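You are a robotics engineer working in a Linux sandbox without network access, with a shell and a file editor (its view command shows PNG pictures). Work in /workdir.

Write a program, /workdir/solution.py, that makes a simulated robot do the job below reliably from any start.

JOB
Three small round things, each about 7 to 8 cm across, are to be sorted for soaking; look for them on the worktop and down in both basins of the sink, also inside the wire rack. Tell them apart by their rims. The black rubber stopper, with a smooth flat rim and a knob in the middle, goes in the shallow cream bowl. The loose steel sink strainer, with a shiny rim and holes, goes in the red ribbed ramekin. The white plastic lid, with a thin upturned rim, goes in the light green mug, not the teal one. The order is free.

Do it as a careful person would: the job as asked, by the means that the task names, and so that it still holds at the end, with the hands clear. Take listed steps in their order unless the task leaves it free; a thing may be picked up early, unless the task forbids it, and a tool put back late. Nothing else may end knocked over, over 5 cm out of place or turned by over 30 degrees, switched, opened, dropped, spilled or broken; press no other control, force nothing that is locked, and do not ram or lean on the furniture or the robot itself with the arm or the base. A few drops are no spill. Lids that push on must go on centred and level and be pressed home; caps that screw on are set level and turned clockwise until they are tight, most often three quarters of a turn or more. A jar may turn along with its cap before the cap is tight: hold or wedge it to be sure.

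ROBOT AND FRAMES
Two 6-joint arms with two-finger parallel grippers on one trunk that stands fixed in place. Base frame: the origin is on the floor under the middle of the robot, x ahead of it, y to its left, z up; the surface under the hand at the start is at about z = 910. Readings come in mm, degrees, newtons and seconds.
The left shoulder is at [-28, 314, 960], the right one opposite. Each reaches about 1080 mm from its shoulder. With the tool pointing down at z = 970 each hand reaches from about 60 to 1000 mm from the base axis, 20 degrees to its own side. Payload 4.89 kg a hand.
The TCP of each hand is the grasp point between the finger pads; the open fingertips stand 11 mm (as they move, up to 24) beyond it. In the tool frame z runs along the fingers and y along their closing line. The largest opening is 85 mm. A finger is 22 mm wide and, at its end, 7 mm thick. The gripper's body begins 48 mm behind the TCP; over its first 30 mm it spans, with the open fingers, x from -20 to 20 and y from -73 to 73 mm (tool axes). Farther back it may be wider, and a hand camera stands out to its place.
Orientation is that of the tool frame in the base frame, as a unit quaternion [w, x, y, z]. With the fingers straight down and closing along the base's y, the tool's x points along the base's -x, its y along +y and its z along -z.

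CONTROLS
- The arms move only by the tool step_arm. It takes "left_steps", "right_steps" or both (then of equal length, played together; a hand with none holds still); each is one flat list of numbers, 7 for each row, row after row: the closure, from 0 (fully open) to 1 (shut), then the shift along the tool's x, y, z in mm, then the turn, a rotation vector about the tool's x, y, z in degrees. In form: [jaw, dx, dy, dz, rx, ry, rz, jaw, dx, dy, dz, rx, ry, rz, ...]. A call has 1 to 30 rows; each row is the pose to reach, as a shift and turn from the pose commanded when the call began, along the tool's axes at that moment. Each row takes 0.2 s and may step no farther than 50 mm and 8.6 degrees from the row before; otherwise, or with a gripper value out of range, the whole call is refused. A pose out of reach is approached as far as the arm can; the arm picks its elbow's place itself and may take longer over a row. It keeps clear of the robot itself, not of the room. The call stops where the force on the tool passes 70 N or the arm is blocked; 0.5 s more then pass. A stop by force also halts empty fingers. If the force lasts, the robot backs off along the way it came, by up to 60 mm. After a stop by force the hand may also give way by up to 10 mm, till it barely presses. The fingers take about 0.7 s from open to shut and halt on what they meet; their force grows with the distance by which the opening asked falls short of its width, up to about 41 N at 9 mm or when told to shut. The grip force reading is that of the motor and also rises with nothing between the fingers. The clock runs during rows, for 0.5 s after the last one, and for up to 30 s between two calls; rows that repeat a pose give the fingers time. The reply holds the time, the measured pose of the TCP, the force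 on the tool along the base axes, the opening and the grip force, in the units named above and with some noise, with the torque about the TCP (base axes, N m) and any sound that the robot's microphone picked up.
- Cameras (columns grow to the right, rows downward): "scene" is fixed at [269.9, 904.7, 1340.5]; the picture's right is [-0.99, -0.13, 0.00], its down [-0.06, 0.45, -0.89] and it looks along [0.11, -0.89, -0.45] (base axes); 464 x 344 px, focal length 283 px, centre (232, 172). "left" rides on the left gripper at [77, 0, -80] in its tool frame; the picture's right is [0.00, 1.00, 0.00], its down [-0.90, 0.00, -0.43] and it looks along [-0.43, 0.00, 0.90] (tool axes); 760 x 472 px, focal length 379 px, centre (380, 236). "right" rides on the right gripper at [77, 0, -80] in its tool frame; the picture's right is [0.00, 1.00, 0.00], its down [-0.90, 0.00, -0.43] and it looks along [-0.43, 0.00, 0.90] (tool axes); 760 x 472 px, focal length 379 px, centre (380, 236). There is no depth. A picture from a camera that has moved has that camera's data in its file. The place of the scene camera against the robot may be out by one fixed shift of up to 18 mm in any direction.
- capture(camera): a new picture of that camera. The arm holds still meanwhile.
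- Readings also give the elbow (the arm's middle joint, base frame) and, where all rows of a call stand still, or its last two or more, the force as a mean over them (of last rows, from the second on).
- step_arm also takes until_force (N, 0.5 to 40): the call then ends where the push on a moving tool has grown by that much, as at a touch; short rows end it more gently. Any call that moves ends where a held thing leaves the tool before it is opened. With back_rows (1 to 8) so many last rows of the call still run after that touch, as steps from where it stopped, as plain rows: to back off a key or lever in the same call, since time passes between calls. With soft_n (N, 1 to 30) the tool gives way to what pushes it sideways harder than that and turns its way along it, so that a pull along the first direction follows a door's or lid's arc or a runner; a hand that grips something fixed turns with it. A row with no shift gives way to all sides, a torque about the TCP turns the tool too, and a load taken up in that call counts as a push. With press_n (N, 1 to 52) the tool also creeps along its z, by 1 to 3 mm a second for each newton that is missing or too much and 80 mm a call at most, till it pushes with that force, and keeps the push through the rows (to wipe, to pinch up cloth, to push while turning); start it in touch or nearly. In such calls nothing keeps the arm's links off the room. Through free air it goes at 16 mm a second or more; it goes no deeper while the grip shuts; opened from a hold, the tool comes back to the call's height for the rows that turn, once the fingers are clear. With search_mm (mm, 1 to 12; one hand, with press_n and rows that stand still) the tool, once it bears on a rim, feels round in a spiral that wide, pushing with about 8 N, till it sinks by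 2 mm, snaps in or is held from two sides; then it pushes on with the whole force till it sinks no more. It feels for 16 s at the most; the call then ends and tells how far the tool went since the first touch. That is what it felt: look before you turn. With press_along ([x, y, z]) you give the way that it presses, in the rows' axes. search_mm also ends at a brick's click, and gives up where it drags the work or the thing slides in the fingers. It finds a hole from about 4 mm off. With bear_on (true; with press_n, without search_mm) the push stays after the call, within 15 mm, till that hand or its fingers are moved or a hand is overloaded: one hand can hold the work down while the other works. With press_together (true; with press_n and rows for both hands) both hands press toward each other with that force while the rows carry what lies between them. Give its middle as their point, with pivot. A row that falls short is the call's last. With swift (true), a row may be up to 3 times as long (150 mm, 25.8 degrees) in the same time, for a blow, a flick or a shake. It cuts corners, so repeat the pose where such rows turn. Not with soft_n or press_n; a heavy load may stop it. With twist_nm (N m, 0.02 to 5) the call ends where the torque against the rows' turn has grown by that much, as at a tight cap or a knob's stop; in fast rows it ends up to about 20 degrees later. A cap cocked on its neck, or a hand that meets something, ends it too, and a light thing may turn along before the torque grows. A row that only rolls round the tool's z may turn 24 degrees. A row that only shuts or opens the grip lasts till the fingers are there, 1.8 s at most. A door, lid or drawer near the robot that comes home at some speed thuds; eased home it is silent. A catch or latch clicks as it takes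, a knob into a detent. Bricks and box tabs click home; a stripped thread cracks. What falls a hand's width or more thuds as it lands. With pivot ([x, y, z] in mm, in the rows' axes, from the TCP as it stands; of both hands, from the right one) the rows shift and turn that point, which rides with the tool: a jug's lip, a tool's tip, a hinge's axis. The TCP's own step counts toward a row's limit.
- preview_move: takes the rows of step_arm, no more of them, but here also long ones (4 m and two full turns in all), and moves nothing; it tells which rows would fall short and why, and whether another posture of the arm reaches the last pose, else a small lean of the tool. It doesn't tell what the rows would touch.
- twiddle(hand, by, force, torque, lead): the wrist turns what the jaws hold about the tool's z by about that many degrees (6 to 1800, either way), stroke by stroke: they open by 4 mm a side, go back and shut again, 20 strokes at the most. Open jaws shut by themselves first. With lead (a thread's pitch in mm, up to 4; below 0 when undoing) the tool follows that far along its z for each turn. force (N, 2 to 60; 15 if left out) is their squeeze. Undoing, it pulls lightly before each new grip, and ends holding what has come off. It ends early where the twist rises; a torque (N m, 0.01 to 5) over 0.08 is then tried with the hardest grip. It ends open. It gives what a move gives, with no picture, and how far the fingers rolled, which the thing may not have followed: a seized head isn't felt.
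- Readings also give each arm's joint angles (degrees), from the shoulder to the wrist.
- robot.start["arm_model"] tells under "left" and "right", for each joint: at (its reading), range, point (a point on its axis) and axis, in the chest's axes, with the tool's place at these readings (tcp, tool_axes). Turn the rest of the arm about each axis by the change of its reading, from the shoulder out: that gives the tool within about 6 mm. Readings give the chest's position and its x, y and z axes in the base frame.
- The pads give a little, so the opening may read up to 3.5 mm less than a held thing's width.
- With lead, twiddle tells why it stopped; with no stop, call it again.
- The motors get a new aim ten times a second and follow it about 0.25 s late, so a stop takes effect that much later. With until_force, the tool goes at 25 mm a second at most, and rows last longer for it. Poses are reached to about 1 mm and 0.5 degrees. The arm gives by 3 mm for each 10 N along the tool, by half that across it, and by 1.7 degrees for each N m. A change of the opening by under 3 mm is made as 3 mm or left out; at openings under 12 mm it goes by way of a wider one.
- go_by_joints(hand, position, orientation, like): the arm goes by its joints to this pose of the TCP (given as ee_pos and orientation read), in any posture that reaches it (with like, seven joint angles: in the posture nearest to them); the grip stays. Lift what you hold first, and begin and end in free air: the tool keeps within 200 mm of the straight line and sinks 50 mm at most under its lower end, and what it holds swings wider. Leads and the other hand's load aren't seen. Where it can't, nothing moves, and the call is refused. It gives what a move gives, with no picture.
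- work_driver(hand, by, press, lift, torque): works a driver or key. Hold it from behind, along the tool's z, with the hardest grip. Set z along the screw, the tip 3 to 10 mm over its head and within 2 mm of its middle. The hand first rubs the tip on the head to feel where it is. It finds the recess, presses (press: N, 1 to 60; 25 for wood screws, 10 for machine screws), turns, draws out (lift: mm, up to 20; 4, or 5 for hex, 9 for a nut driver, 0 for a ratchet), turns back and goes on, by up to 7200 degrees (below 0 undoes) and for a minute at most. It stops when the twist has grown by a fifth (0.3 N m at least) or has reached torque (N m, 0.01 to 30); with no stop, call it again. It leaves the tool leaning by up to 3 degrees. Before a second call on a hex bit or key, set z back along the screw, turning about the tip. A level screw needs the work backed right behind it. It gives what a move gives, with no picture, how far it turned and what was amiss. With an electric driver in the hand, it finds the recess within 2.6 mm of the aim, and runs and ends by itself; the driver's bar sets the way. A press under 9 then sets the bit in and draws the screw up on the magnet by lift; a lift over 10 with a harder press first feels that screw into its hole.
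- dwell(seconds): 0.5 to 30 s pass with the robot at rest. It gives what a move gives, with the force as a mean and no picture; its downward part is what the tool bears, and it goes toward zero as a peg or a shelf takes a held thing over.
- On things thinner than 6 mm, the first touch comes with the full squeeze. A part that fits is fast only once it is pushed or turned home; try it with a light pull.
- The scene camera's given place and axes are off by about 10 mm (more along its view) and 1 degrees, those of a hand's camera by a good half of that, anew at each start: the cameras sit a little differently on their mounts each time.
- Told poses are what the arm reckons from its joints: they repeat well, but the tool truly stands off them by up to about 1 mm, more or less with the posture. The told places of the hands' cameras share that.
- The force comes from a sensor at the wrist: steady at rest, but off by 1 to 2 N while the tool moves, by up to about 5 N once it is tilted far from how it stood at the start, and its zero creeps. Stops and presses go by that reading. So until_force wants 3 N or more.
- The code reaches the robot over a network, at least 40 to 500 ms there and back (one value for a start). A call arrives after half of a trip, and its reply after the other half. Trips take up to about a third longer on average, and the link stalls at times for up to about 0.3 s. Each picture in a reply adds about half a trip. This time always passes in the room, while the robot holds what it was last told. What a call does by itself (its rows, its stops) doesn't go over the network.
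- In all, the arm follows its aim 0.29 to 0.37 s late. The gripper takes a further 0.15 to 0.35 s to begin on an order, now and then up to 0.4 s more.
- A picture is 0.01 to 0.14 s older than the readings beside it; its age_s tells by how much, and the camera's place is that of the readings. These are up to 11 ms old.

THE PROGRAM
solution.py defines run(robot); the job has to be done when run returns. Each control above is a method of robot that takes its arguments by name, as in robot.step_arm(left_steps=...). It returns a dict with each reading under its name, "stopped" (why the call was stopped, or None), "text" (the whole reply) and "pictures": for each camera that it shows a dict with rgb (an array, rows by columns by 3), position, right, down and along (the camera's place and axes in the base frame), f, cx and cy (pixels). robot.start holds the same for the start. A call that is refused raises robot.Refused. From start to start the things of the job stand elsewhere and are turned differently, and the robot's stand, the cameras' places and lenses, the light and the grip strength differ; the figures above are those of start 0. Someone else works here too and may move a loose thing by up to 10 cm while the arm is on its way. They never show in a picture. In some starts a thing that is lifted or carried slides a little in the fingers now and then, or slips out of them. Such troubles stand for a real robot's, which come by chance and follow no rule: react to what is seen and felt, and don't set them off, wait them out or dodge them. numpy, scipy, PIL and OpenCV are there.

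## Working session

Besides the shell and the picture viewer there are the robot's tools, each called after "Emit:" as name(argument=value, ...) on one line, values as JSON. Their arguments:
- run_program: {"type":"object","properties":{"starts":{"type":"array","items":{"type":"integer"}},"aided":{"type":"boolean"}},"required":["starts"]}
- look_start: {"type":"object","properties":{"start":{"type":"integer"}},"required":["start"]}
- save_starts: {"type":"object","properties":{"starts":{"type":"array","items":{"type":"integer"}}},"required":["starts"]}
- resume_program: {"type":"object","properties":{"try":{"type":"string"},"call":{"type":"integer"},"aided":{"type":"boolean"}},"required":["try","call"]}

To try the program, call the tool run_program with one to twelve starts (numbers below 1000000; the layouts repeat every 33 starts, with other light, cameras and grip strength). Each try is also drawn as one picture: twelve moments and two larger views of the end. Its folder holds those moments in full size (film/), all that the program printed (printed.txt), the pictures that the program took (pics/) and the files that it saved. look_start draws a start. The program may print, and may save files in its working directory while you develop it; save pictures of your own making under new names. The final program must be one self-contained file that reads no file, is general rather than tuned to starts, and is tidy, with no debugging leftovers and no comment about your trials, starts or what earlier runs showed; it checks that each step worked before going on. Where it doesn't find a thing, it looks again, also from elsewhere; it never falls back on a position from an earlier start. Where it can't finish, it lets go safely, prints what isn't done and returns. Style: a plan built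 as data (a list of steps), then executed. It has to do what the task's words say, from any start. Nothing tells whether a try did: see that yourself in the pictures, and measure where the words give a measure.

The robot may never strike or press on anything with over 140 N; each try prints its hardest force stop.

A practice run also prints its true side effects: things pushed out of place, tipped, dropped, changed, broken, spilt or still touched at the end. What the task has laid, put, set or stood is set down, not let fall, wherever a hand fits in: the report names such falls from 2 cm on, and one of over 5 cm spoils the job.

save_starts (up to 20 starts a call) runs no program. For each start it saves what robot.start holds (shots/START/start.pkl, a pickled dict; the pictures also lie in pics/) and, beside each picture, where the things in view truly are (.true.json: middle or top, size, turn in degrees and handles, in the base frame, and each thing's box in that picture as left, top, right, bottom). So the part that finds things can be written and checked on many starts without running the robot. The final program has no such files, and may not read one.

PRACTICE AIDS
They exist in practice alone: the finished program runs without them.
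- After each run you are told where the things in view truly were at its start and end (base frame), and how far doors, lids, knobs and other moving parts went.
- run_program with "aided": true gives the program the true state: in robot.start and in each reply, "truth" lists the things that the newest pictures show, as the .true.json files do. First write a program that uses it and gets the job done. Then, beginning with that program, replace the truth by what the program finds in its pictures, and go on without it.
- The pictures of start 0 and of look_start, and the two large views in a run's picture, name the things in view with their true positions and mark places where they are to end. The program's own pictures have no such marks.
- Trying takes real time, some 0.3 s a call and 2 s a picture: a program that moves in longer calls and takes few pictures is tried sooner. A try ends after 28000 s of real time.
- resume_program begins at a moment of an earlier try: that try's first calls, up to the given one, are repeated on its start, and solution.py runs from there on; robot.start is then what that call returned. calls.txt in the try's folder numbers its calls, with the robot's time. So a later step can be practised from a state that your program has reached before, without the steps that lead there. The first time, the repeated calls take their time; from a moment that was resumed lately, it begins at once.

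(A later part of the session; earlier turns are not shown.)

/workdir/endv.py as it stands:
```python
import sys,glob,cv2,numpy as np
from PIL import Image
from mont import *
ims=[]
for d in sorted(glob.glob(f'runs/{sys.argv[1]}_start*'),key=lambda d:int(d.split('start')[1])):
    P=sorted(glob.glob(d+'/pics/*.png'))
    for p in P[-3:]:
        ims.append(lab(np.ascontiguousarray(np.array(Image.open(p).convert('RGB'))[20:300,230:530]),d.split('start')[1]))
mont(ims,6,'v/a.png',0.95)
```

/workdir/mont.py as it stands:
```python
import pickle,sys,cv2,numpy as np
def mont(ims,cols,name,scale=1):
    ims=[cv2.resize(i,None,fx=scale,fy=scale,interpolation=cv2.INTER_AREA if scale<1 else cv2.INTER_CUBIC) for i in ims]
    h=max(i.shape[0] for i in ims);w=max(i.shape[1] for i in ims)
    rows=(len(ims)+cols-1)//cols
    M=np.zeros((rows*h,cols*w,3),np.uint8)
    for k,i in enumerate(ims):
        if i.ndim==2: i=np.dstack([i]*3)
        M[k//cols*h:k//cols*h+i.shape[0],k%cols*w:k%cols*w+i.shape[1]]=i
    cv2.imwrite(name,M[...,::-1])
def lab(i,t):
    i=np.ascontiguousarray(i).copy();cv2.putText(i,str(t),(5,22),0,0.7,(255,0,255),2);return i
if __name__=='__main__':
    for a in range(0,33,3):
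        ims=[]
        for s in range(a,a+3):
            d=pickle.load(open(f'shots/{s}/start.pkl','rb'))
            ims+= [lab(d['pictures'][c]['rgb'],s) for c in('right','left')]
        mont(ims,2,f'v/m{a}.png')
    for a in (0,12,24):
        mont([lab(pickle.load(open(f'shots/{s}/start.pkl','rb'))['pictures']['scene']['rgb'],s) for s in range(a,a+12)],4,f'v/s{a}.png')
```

Emit:
run_program(starts=[1014,1015,1016,1017,1018,1019,1020,1021,1022,1036,1039,1041])

```text
start 1014: the program ran to its end; ended at 370 s after 102 calls; force stops 0; side effects: none; picture: runs/022_start1014/film.png
truly, at the start (base frame, mm): sink stopper middle [716.0, 624.0, 650.0], turned -163.0 degrees; cream bowl middle [748.0, -165.0, 932.0], turned -107.0 degrees; sink strainer middle [737.0, 73.0, 671.0], turned -90.0 degrees; ramekin middle [465.0, -616.0, 933.0], turned 142.0 degrees; plastic lid middle [418.0, -79.0, 915.0], turned 174.0 degrees; green mug middle [609.0, -413.0, 955.0], turned 128.0 degrees
truly, at the end (base frame, mm): sink stopper middle [746.0, -165.0, 929.0], turned 107.0 degrees; cream bowl middle [748.0, -165.0, 932.0], turned -108.0 degrees; sink strainer middle [466.0, -616.0, 951.0], turned -179.0 degrees; ramekin middle [465.0, -616.0, 933.0], turned 142.0 degrees; plastic lid middle [620.0, -426.0, 922.0], turned 127.0 degrees; green mug middle [609.0, -413.0, 955.0], turned 128.0 degrees
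truly, parts that move: dishwasher program dial turns from 0 (shut) to 240 (open) degrees: 0 at the start, 0 to 0 on the way, 0 at the end; tap lever turns from 0 (shut) to 30 (open) degrees: -0 at the start, -0 to -0 on the way, -0 at the end; tap spout turns from 0 (shut) to 60 (open) degrees: 0 at the start, 0 to 0 on the way, 0 at the end; grinding plate turns from 0 (shut) to 360 (open) degrees: 0 at the start, 0 to 0 on the way, 0 at the end; left sink cupboard door turns from 0 (shut) to 108 (open) degrees: 0 at the start, 0 to 0 on the way, 0 at the end; disposer button slides from 0 (shut) to 5 (open) mm: -0 at the start, -0 to -0 on the way, -0 at the end; right sink cupboard door turns from 0 (shut) to 108 (open) degrees: 0 at the start, 0 to 0 on the way, 0 at the end
the plastic lid is in the light green mug
the sink stopper is in the cream bowl
the sink strainer is in the red ramekin

start 1015: the program ran to its end; ended at 344 s after 101 calls; force stops 0; side effects: none; picture: runs/022_start1015/film.png
truly, at the start (base frame, mm): sink stopper middle [503.0, 345.0, 650.0], turned -146.0 degrees; cream bowl middle [618.0, -318.0, 932.0], turned 42.0 degrees; sink strainer middle [637.0, -27.0, 671.0], turned -90.0 degrees; ramekin middle [324.0, -524.0, 933.0], turned -93.0 degrees; plastic lid middle [334.0, -137.0, 915.0], turned 86.0 degrees; green mug middle [613.0, -536.0, 955.0], turned -80.0 degrees
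truly, at the end (base frame, mm): sink stopper middle [618.0, -318.0, 929.0], turned -180.0 degrees; cream bowl middle [618.0, -318.0, 932.0], turned 41.0 degrees; sink strainer middle [324.0, -524.0, 951.0], turned 180.0 degrees; ramekin middle [324.0, -524.0, 933.0], turned -93.0 degrees; plastic lid middle [609.0, -518.0, 922.0], turned 50.0 degrees; green mug middle [613.0, -535.0, 955.0], turned -80.0 degrees
truly, parts that move: tap lever turns from 0 (shut) to 30 (open) degrees: -0 at the start, -0 to -0 on the way, -0 at the end; tap spout turns from 0 (shut) to 60 (open) degrees: 0 at the start, 0 to 0 on the way, 0 at the end; soap pump slides from 0 (shut) to 13 (open) mm: -0 at the start, -0 to -0 on the way, -0 at the end; grinding plate turns from 0 (shut) to 360 (open) degrees: 0 at the start, 0 to 0 on the way, 0 at the end
the plastic lid is in the light green mug
the sink stopper is in the cream bowl
the sink strainer is in the red ramekin

start 1016: the program ran to its end; ended at 416 s after 113 calls; force stops 0; side effects: none; picture: runs/022_start1016/film.png
truly, at the start (base frame, mm): sink stopper middle [640.0, 380.0, 650.0], turned 53.0 degrees; cream bowl middle [676.0, -235.0, 932.0], turned -27.0 degrees; sink strainer middle [687.0, 23.0, 671.0], turned -90.0 degrees; ramekin middle [337.0, -511.0, 933.0], turned 103.0 degrees; plastic lid middle [504.0, -447.0, 915.0], turned -134.0 degrees; green mug middle [666.0, -519.0, 955.0], turned -91.0 degrees; serving spoon middle [511.0, -5.0, 742.0], turned -128.0 degrees
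truly, at the end (base frame, mm): sink stopper middle [676.0, -235.0, 929.0], turned 77.0 degrees; cream bowl middle [676.0, -235.0, 932.0], turned -28.0 degrees; sink strainer middle [338.0, -514.0, 950.0], turned -78.0 degrees; ramekin middle [337.0, -511.0, 933.0], turned 103.0 degrees; green mug middle [666.0, -519.0, 955.0], turned -91.0 degrees
truly, parts that move: tap lever turns from 0 (shut) to 30 (open) degrees: -0 at the start, -0 to -0 on the way, -0 at the end; temperature collar turns from 0 (shut) to 90 (open) degrees: -0 at the start, -0 to -0 on the way, -0 at the end; tap spout turns from 0 (shut) to 60 (open) degrees: 0 at the start, 0 to 0 on the way, 0 at the end; soap pump slides from 0 (shut) to 13 (open) mm: -0 at the start, -0 to -0 on the way, -0 at the end; grinding plate turns from 0 (shut) to 360 (open) degrees: 0 at the start, 0 to 0 on the way, 0 at the end
the plastic lid slipped out of the fingers
the plastic lid is in the light green mug
the sink stopper is in the cream bowl
the sink strainer is in the red ramekin

start 1017: the program ran to its end; ended at 379 s after 102 calls; force stops 0; side effects: none; picture: runs/022_start1017/film.png
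truly, at the start (base frame, mm): sink stopper middle [584.0, 269.0, 650.0], turned -114.0 degrees; cream bowl middle [393.0, -586.0, 932.0], turned 99.0 degrees; sink strainer middle [687.0, -177.0, 671.0], turned -90.0 degrees; ramekin middle [428.0, -858.0, 933.0], turned -150.0 degrees; plastic lid middle [437.0, -386.0, 915.0], turned 55.0 degrees; green mug middle [672.0, -759.0, 955.0], turned 10.0 degrees
truly, at the end (base frame, mm): sink stopper middle [392.0, -584.0, 929.0], turned 153.0 degrees; cream bowl middle [393.0, -586.0, 932.0], turned 99.0 degrees; sink strainer middle [428.0, -859.0, 951.0], turned -105.0 degrees; ramekin middle [428.0, -858.0, 933.0], turned -149.0 degrees; green mug middle [672.0, -759.0, 955.0], turned 10.0 degrees
truly, parts that move: disposer button slides from 0 (shut) to 5 (open) mm: -0 at the start, -0 to -0 on the way, -0 at the end; tap lever turns from 0 (shut) to 30 (open) degrees: -0 at the start, -0 to -0 on the way, -0 at the end; temperature collar turns from 0 (shut) to 90 (open) degrees: -0 at the start, -0 to -0 on the way, -0 at the end; soap pump slides from 0 (shut) to 13 (open) mm: -0 at the start, -0 to -0 on the way, -0 at the end; tap spout turns from 0 (shut) to 60 (open) degrees: 0 at the start, 0 to 0 on the way, 0 at the end; grinding plate turns from 0 (shut) to 360 (open) degrees: 0 at the start, 0 to 0 on the way, 0 at the end
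the plastic lid is in the light green mug
the sink stopper is in the cream bowl
the sink strainer is in the red ramekin

start 1018: the program ran to its end; ended at 385 s after 106 calls; force stops 0; side effects: none; picture: runs/022_start1018/film.png
truly, at the start (base frame, mm): sink stopper middle [947.0, 423.0, 650.0], turned -65.0 degrees; cream bowl middle [750.0, -378.0, 932.0], turned -90.0 degrees; sink strainer middle [838.0, 23.0, 671.0], turned -90.0 degrees; ramekin middle [521.0, -297.0, 933.0], turned 71.0 degrees; plastic lid middle [754.0, -241.0, 915.0], turned -95.0 degrees; green mug middle [778.0, -557.0, 955.0], turned -76.0 degrees
truly, at the end (base frame, mm): sink stopper middle [750.0, -377.0, 929.0], turned -129.0 degrees; cream bowl middle [750.0, -378.0, 932.0], turned -90.0 degrees; sink strainer middle [522.0, -297.0, 951.0], turned -94.0 degrees; ramekin middle [521.0, -297.0, 933.0], turned 71.0 degrees; green mug middle [778.0, -557.0, 955.0], turned -76.0 degrees
truly, parts that move: tap lever turns from 0 (shut) to 30 (open) degrees: -0 at the start, -0 to -0 on the way, -0 at the end; temperature collar turns from 0 (shut) to 90 (open) degrees: -0 at the start, -0 to -0 on the way, -0 at the end; tap spout turns from 0 (shut) to 60 (open) degrees: 0 at the start, 0 to 0 on the way, 0 at the end; soap pump slides from 0 (shut) to 13 (open) mm: -0 at the start, -0 to -0 on the way, -0 at the end; disposer button slides from 0 (shut) to 5 (open) mm: -0 at the start, -0 to -0 on the way, -0 at the end; grinding plate turns from 0 (shut) to 360 (open) degrees: 0 at the start, 0 to 0 on the way, 0 at the end
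the plastic lid is not where it was
the plastic lid slipped out of the fingers
the plastic lid is in the light green mug
the sink stopper is in the cream bowl
the sink strainer is in the red ramekin

start 1019: the program ran to its end; ended at 365 s after 103 calls; force stops 0; side effects: none; picture: runs/022_start1019/film.png
truly, at the start (base frame, mm): sink stopper middle [663.0, 477.0, 650.0], turned 92.0 degrees; cream bowl middle [663.0, -213.0, 932.0], turned -177.0 degrees; sink strainer middle [588.0, 123.0, 671.0], turned -90.0 degrees; ramekin middle [260.0, -432.0, 933.0], turned 112.0 degrees; plastic lid middle [257.0, -132.0, 915.0], turned 87.0 degrees; green mug middle [466.0, -488.0, 955.0], turned -158.0 degrees
truly, at the end (base frame, mm): sink stopper middle [664.0, -213.0, 929.0], turned 92.0 degrees; cream bowl middle [663.0, -213.0, 932.0], turned -177.0 degrees; sink strainer middle [261.0, -435.0, 951.0], turned -180.0 degrees; ramekin middle [260.0, -432.0, 933.0], turned 112.0 degrees; plastic lid middle [483.0, -481.0, 922.0], turned 31.0 degrees; green mug middle [466.0, -488.0, 955.0], turned -158.0 degrees; tap spout middle [730.0, 438.0, 1233.0], turned to 0.0 degrees (shut 0.0, open 60.0)
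truly, parts that move: tap spout turns from 0 (shut) to 60 (open) degrees: 0 at the start, 0 to 0 on the way, 0 at the end; tap lever turns from 0 (shut) to 30 (open) degrees: -0 at the start, -0 to -0 on the way, -0 at the end; temperature collar turns from 0 (shut) to 90 (open) degrees: -0 at the start, -0 to -0 on the way, -0 at the end; soap pump slides from 0 (shut) to 13 (open) mm: -0 at the start, -0 to -0 on the way, -0 at the end; grinding plate turns from 0 (shut) to 360 (open) degrees: 0 at the start, 0 to 0 on the way, 0 at the end; disposer button slides from 0 (shut) to 5 (open) mm: -0 at the start, -0 to -0 on the way, -0 at the end
the plastic lid is in the light green mug
the sink stopper is in the cream bowl
the sink strainer is in the red ramekin

start 1020: the program ran to its end; ended at 370 s after 109 calls; force stops 0; side effects: none; picture: runs/022_start1020/film.png
truly, at the start (base frame, mm): sink stopper middle [655.0, 800.0, 650.0], turned 120.0 degrees; cream bowl middle [676.0, -85.0, 932.0], turned -109.0 degrees; sink strainer middle [687.0, 223.0, 671.0], turned -90.0 degrees; ramekin middle [470.0, -491.0, 933.0], turned 177.0 degrees; plastic lid middle [456.0, -162.0, 915.0], turned -104.0 degrees; green mug middle [628.0, -329.0, 955.0], turned -170.0 degrees
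truly, at the end (base frame, mm): sink stopper middle [677.0, -84.0, 929.0], turned 38.0 degrees; cream bowl middle [676.0, -85.0, 932.0], turned -109.0 degrees; sink strainer middle [470.0, -492.0, 951.0], turned 178.0 degrees; ramekin middle [470.0, -491.0, 933.0], turned 177.0 degrees; plastic lid middle [647.0, -326.0, 922.0], turned -137.0 degrees; green mug middle [629.0, -330.0, 955.0], turned -170.0 degrees
truly, parts that move: dishwasher program dial turns from 0 (shut) to 240 (open) degrees: 0 at the start, 0 to 0 on the way, 0 at the end; tap lever turns from 0 (shut) to 30 (open) degrees: -0 at the start, -0 to -0 on the way, -0 at the end; temperature collar turns from 0 (shut) to 90 (open) degrees: -0 at the start, -0 to -0 on the way, -0 at the end; tap spout turns from 0 (shut) to 60 (open) degrees: 0 at the start, 0 to 0 on the way, 0 at the end; grinding plate turns from 0 (shut) to 360 (open) degrees: 0 at the start, 0 to 0 on the way, 0 at the end; left sink cupboard door turns from 0 (shut) to 108 (open) degrees: 0 at the start, 0 to 0 on the way, 0 at the end; disposer button slides from 0 (shut) to 5 (open) mm: -0 at the start, -0 to -0 on the way, -0 at the end; right sink cupboard door turns from 0 (shut) to 108 (open) degrees: 0 at the start, 0 to 0 on the way, 0 at the end
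the fingers missed the plastic lid
the plastic lid is in the light green mug
the sink stopper is in the cream bowl
the sink strainer is in the red ramekin

start 1021: the program ran to its end; ended at 406 s after 119 calls; force stops 0; side effects: none; picture: runs/022_start1021/film.png
truly, at the start (base frame, mm): sink stopper middle [773.0, 424.0, 650.0], turned 123.0 degrees; cream bowl middle [823.0, -372.0, 932.0], turned 146.0 degrees; sink strainer middle [837.0, -77.0, 671.0], turned -90.0 degrees; ramekin middle [515.0, -544.0, 933.0], turned 128.0 degrees; plastic lid middle [656.0, -228.0, 915.0], turned 175.0 degrees; green mug middle [819.0, -695.0, 955.0], turned 28.0 degrees
truly, at the end (base frame, mm): sink stopper middle [823.0, -371.0, 929.0], turned 18.0 degrees; cream bowl middle [823.0, -372.0, 932.0], turned 146.0 degrees; sink strainer middle [517.0, -545.0, 951.0], turned -135.0 degrees; ramekin middle [515.0, -544.0, 933.0], turned 129.0 degrees; green mug middle [819.0, -695.0, 955.0], turned 28.0 degrees
truly, parts that move: dishwasher program dial turns from 0 (shut) to 240 (open) degrees: 0 at the start, 0 to 0 on the way, 0 at the end; disposer button slides from 0 (shut) to 5 (open) mm: -0 at the start, -0 to -0 on the way, -0 at the end; tap lever turns from 0 (shut) to 30 (open) degrees: -0 at the start, -0 to -0 on the way, -0 at the end; temperature collar turns from 0 (shut) to 90 (open) degrees: -0 at the start, -0 to -0 on the way, -0 at the end; tap spout turns from 0 (shut) to 60 (open) degrees: 0 at the start, 0 to 0 on the way, 0 at the end; soap pump slides from 0 (shut) to 13 (open) mm: -0 at the start, -0 to -0 on the way, -0 at the end; grinding plate turns from 0 (shut) to 360 (open) degrees: 0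 at the start, 0 to 0 on the way, 0 at the end
the fingers missed the plastic lid
the plastic lid is in the light green mug
the sink stopper is in the cream bowl
the sink strainer is in the red ramekin

start 1022: the program ran to its end; ended at 413 s after 113 calls; force stops 0; side effects: none; picture: runs/022_start1022/film.png
truly, at the start (base frame, mm): sink stopper middle [657.0, 442.0, 650.0], turned 174.0 degrees; cream bowl middle [746.0, -297.0, 932.0], turned 56.0 degrees; sink strainer middle [737.0, -27.0, 671.0], turned -90.0 degrees; ramekin middle [442.0, -571.0, 933.0], turned 39.0 degrees; plastic lid middle [511.0, -235.0, 915.0], turned -140.0 degrees; green mug middle [648.0, -609.0, 955.0], turned -21.0 degrees
truly, at the end (base frame, mm): sink stopper middle [751.0, -299.0, 929.0], turned 22.0 degrees; cream bowl middle [746.0, -297.0, 932.0], turned 56.0 degrees; sink strainer middle [440.0, -571.0, 951.0], turned -163.0 degrees; ramekin middle [442.0, -571.0, 933.0], turned 38.0 degrees; green mug middle [648.0, -609.0, 955.0], turned -21.0 degrees
truly, parts that move: tap lever turns from 0 (shut) to 30 (open) degrees: -0 at the start, -0 to -0 on the way, -0 at the end; temperature collar turns from 0 (shut) to 90 (open) degrees: -0 at the start, -0 to -0 on the way, -0 at the end; tap spout turns from 0 (shut) to 60 (open) degrees: 0 at the start, 0 to 0 on the way, 0 at the end; grinding plate turns from 0 (shut) to 360 (open) degrees: 0 at the start, 0 to 0 on the way, 0 at the end; disposer button slides from 0 (shut) to 5 (open) mm: -0 at the start, -0 to -0 on the way, -0 at the end
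the plastic lid slipped out of the fingers
the sink strainer slipped out of the fingers
the plastic lid is in the light green mug
the sink stopper is in the cream bowl
the sink strainer is in the red ramekin

start 1036: the program ran to its end; ended at 430 s after 116 calls; force stops 0; side effects: none; picture: runs/022_start1036/film.png
truly, at the start (base frame, mm): sink stopper middle [312.0, 952.0, 650.0], turned -147.0 degrees; cream bowl middle [747.0, 159.0, 932.0], turned -128.0 degrees; sink strainer middle [646.0, 609.0, 671.0], turned -45.0 degrees; ramekin middle [1001.0, -24.0, 933.0], turned 1.0 degrees; plastic lid middle [862.0, 49.0, 915.0], turned -141.0 degrees; green mug middle [1045.0, 211.0, 955.0], turned -53.0 degrees
truly, at the end (base frame, mm): sink stopper middle [744.0, 161.0, 929.0], turned 120.0 degrees; cream bowl middle [747.0, 159.0, 932.0], turned -128.0 degrees; ramekin middle [1001.0, -24.0, 933.0], turned 1.0 degrees; green mug middle [1045.0, 211.0, 955.0], turned -53.0 degrees
truly, parts that move: tap lever turns from 0 (shut) to 30 (open) degrees: -0 at the start, -0 to -0 on the way, -0 at the end; temperature collar turns from 0 (shut) to 90 (open) degrees: -0 at the start, -0 to -0 on the way, -0 at the end; tap spout turns from 0 (shut) to 60 (open) degrees: 0 at the start, 0 to 0 on the way, 0 at the end; soap pump slides from 0 (shut) to 13 (open) mm: -0 at the start, -0 to -0 on the way, -0 at the end; grinding plate turns from 0 (shut) to 360 (open) degrees: 0 at the start, 0 to 0 on the way, 0 at the end
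the fingers missed the plastic lid
the plastic lid is in the light green mug
the sink stopper is in the cream bowl
the sink strainer is in the red ramekin

start 1039: the program ran to its end; ended at 355 s after 105 calls; force stops 0; side effects: none; picture: runs/022_start1039/film.png
truly, at the start (base frame, mm): sink stopper middle [313.0, 964.0, 650.0], turned 33.0 degrees; cream bowl middle [826.0, 349.0, 932.0], turned 54.0 degrees; sink strainer middle [646.0, 609.0, 671.0], turned -45.0 degrees; ramekin middle [743.0, 92.0, 933.0], turned -54.0 degrees; plastic lid middle [624.0, 188.0, 915.0], turned -117.0 degrees; green mug middle [900.0, 46.0, 955.0], turned 68.0 degrees; tap spout middle [525.0, 932.0, 1233.0], turned to 0.0 degrees (shut 0.0, open 60.0); tap lever middle [678.0, 917.0, 1109.0], turned to -0.0 degrees (shut 0.0, open 30.0); temperature collar middle [675.0, 936.0, 1097.0], turned to -0.0 degrees (shut 0.0, open 90.0)
truly, at the end (base frame, mm): sink stopper middle [828.0, 350.0, 929.0], turned -45.0 degrees; cream bowl middle [826.0, 349.0, 932.0], turned 54.0 degrees; sink strainer middle [745.0, 92.0, 951.0], turned -90.0 degrees; ramekin middle [743.0, 92.0, 933.0], turned -54.0 degrees; plastic lid middle [892.0, 30.0, 922.0], turned 159.0 degrees; green mug middle [900.0, 47.0, 955.0], turned 68.0 degrees
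truly, parts that move: tap spout turns from 0 (shut) to 60 (open) degrees: 0 at the start, 0 to 0 on the way, 0 at the end; tap lever turns from 0 (shut) to 30 (open) degrees: -0 at the start, -0 to -0 on the way, -0 at the end; temperature collar turns from 0 (shut) to 90 (open) degrees: -0 at the start, -0 to -0 on the way, -0 at the end; soap pump slides from 0 (shut) to 13 (open) mm: -0 at the start, -0 to -0 on the way, -0 at the end; grinding plate turns from 0 (shut) to 360 (open) degrees: 0 at the start, 0 to 0 on the way, 0 at the end
the plastic lid slipped out of the fingers
the plastic lid slipped out of the fingers
the plastic lid is in the light green mug
the sink stopper is in the cream bowl
the sink strainer is in the red ramekin

start 1041: the program ran to its end; ended at 381 s after 116 calls; force stops 0; side effects: none; picture: runs/022_start1041/film.png
truly, at the start (base frame, mm): sink stopper middle [759.0, 399.0, 650.0], turned 0.0 degrees; cream bowl middle [600.0, -138.0, 932.0], turned -90.0 degrees; sink strainer middle [688.0, 23.0, 671.0], turned -90.0 degrees; ramekin middle [445.0, -338.0, 933.0], turned -103.0 degrees; plastic lid middle [463.0, -117.0, 915.0], turned -80.0 degrees; green mug middle [588.0, -325.0, 955.0], turned 116.0 degrees
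truly, at the end (base frame, mm): cream bowl middle [600.0, -138.0, 932.0], turned -90.0 degrees; sink strainer middle [445.0, -338.0, 951.0], turned -50.0 degrees; ramekin middle [445.0, -338.0, 933.0], turned -103.0 degrees; plastic lid middle [596.0, -343.0, 922.0], turned -114.0 degrees; green mug middle [588.0, -325.0, 955.0], turned 116.0 degrees
truly, parts that move: tap lever turns from 0 (shut) to 30 (open) degrees: -0 at the start, -0 to -0 on the way, -0 at the end; temperature collar turns from 0 (shut) to 90 (open) degrees: -0 at the start, -0 to -0 on the way, -0 at the end; tap spout turns from 0 (shut) to 60 (open) degrees: 0 at the start, 0 to 0 on the way, 0 at the end; soap pump slides from 0 (shut) to 13 (open) mm: -0 at the start, -0 to -0 on the way, -0 at the end; disposer button slides from 0 (shut) to 5 (open) mm: -0 at the start, -0 to -0 on the way, -0 at the end; grinding plate turns from 0 (shut) to 360 (open) degrees: 0 at the start, 0 to 0 on the way, 0 at the end
the sink stopper slipped out of the fingers
the sink stopper slipped out of the fingers
the plastic lid is in the light green mug
the sink stopper is in the cream bowl
the sink strainer is in the red ramekin
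```

```bash
cd /workdir; python3 endv.py 022
```

```text
(no output)
```

View /workdir/v/a.png

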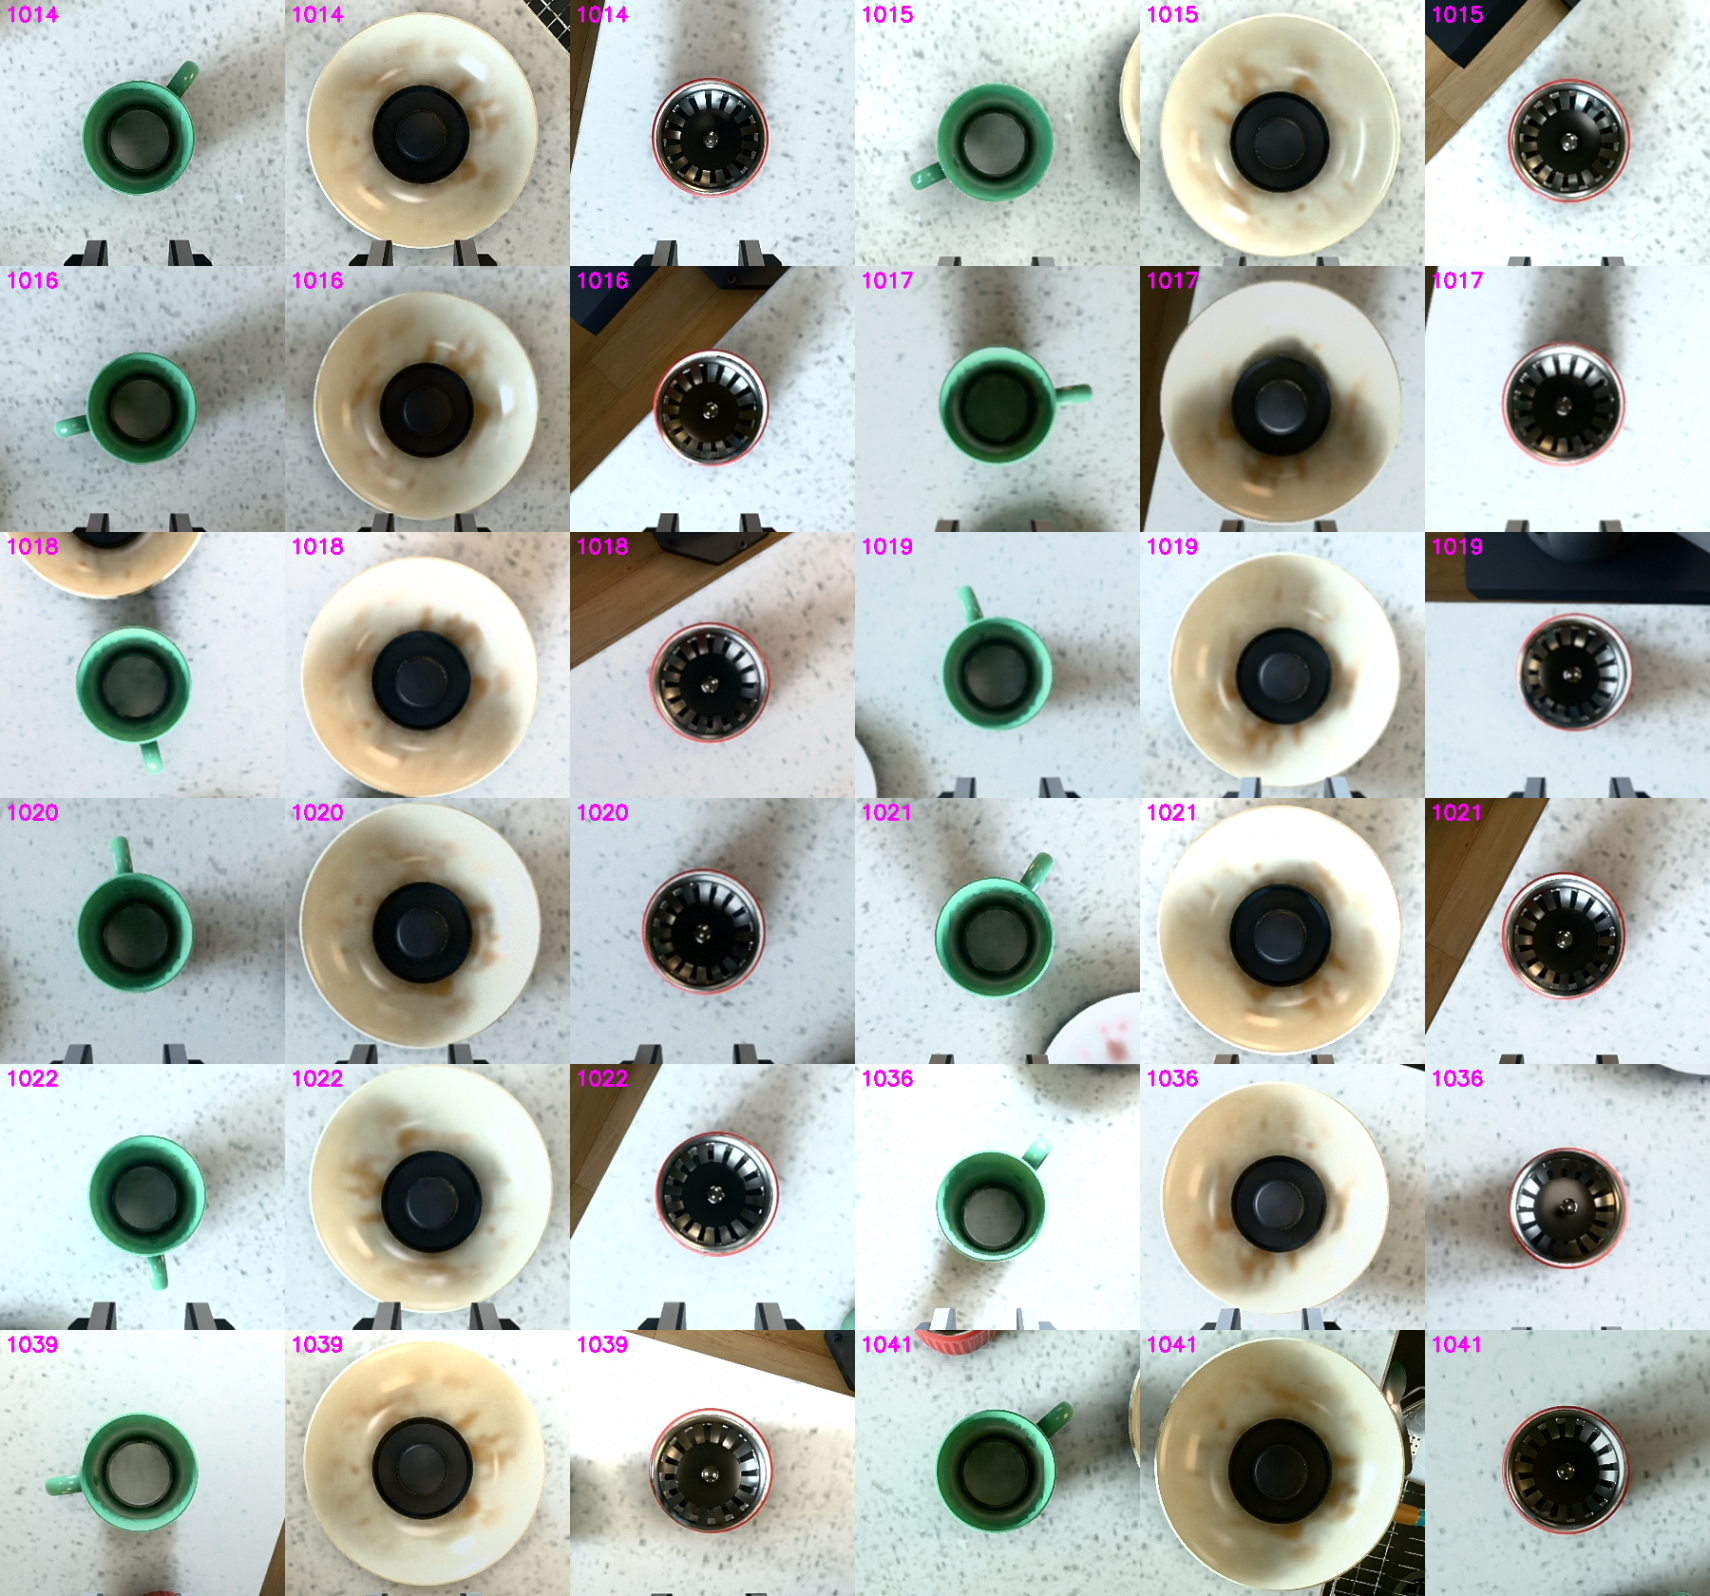

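```bash
cd /workdir; python3 - <<'E'
from mont import *
from PIL import Image
import glob
o=[]
for r,k in(('022_start1017',-3),('022_start1041',-3)):
    P=sorted(glob.glob(f'/workdir/runs/{r}/pics/*.png'));i=np.array(Image.open(P[k]).convert('RGB'))[90:250,300:460]
    o.append(lab(cv2.resize((255*(i/255.)**.5).astype(np.uint8),None,fx=2.5,fy=2.5,interpolation=cv2.INTER_CUBIC),r[9:]))
P=sorted(glob.glob('/workdir/runs/022_start1017/pics/*.png'))
for k in(3,17,18):o.append(lab(cv2.resize((255*(np.array(Image.open(P[k]).convert('RGB'))[:400,130:630]/255.)**.7).astype(np.uint8),(400,320)),P[k][-13:-4]))
mont(o,5,'/workdir/v/a.png',.8)
E
```

```text
(no output)
```

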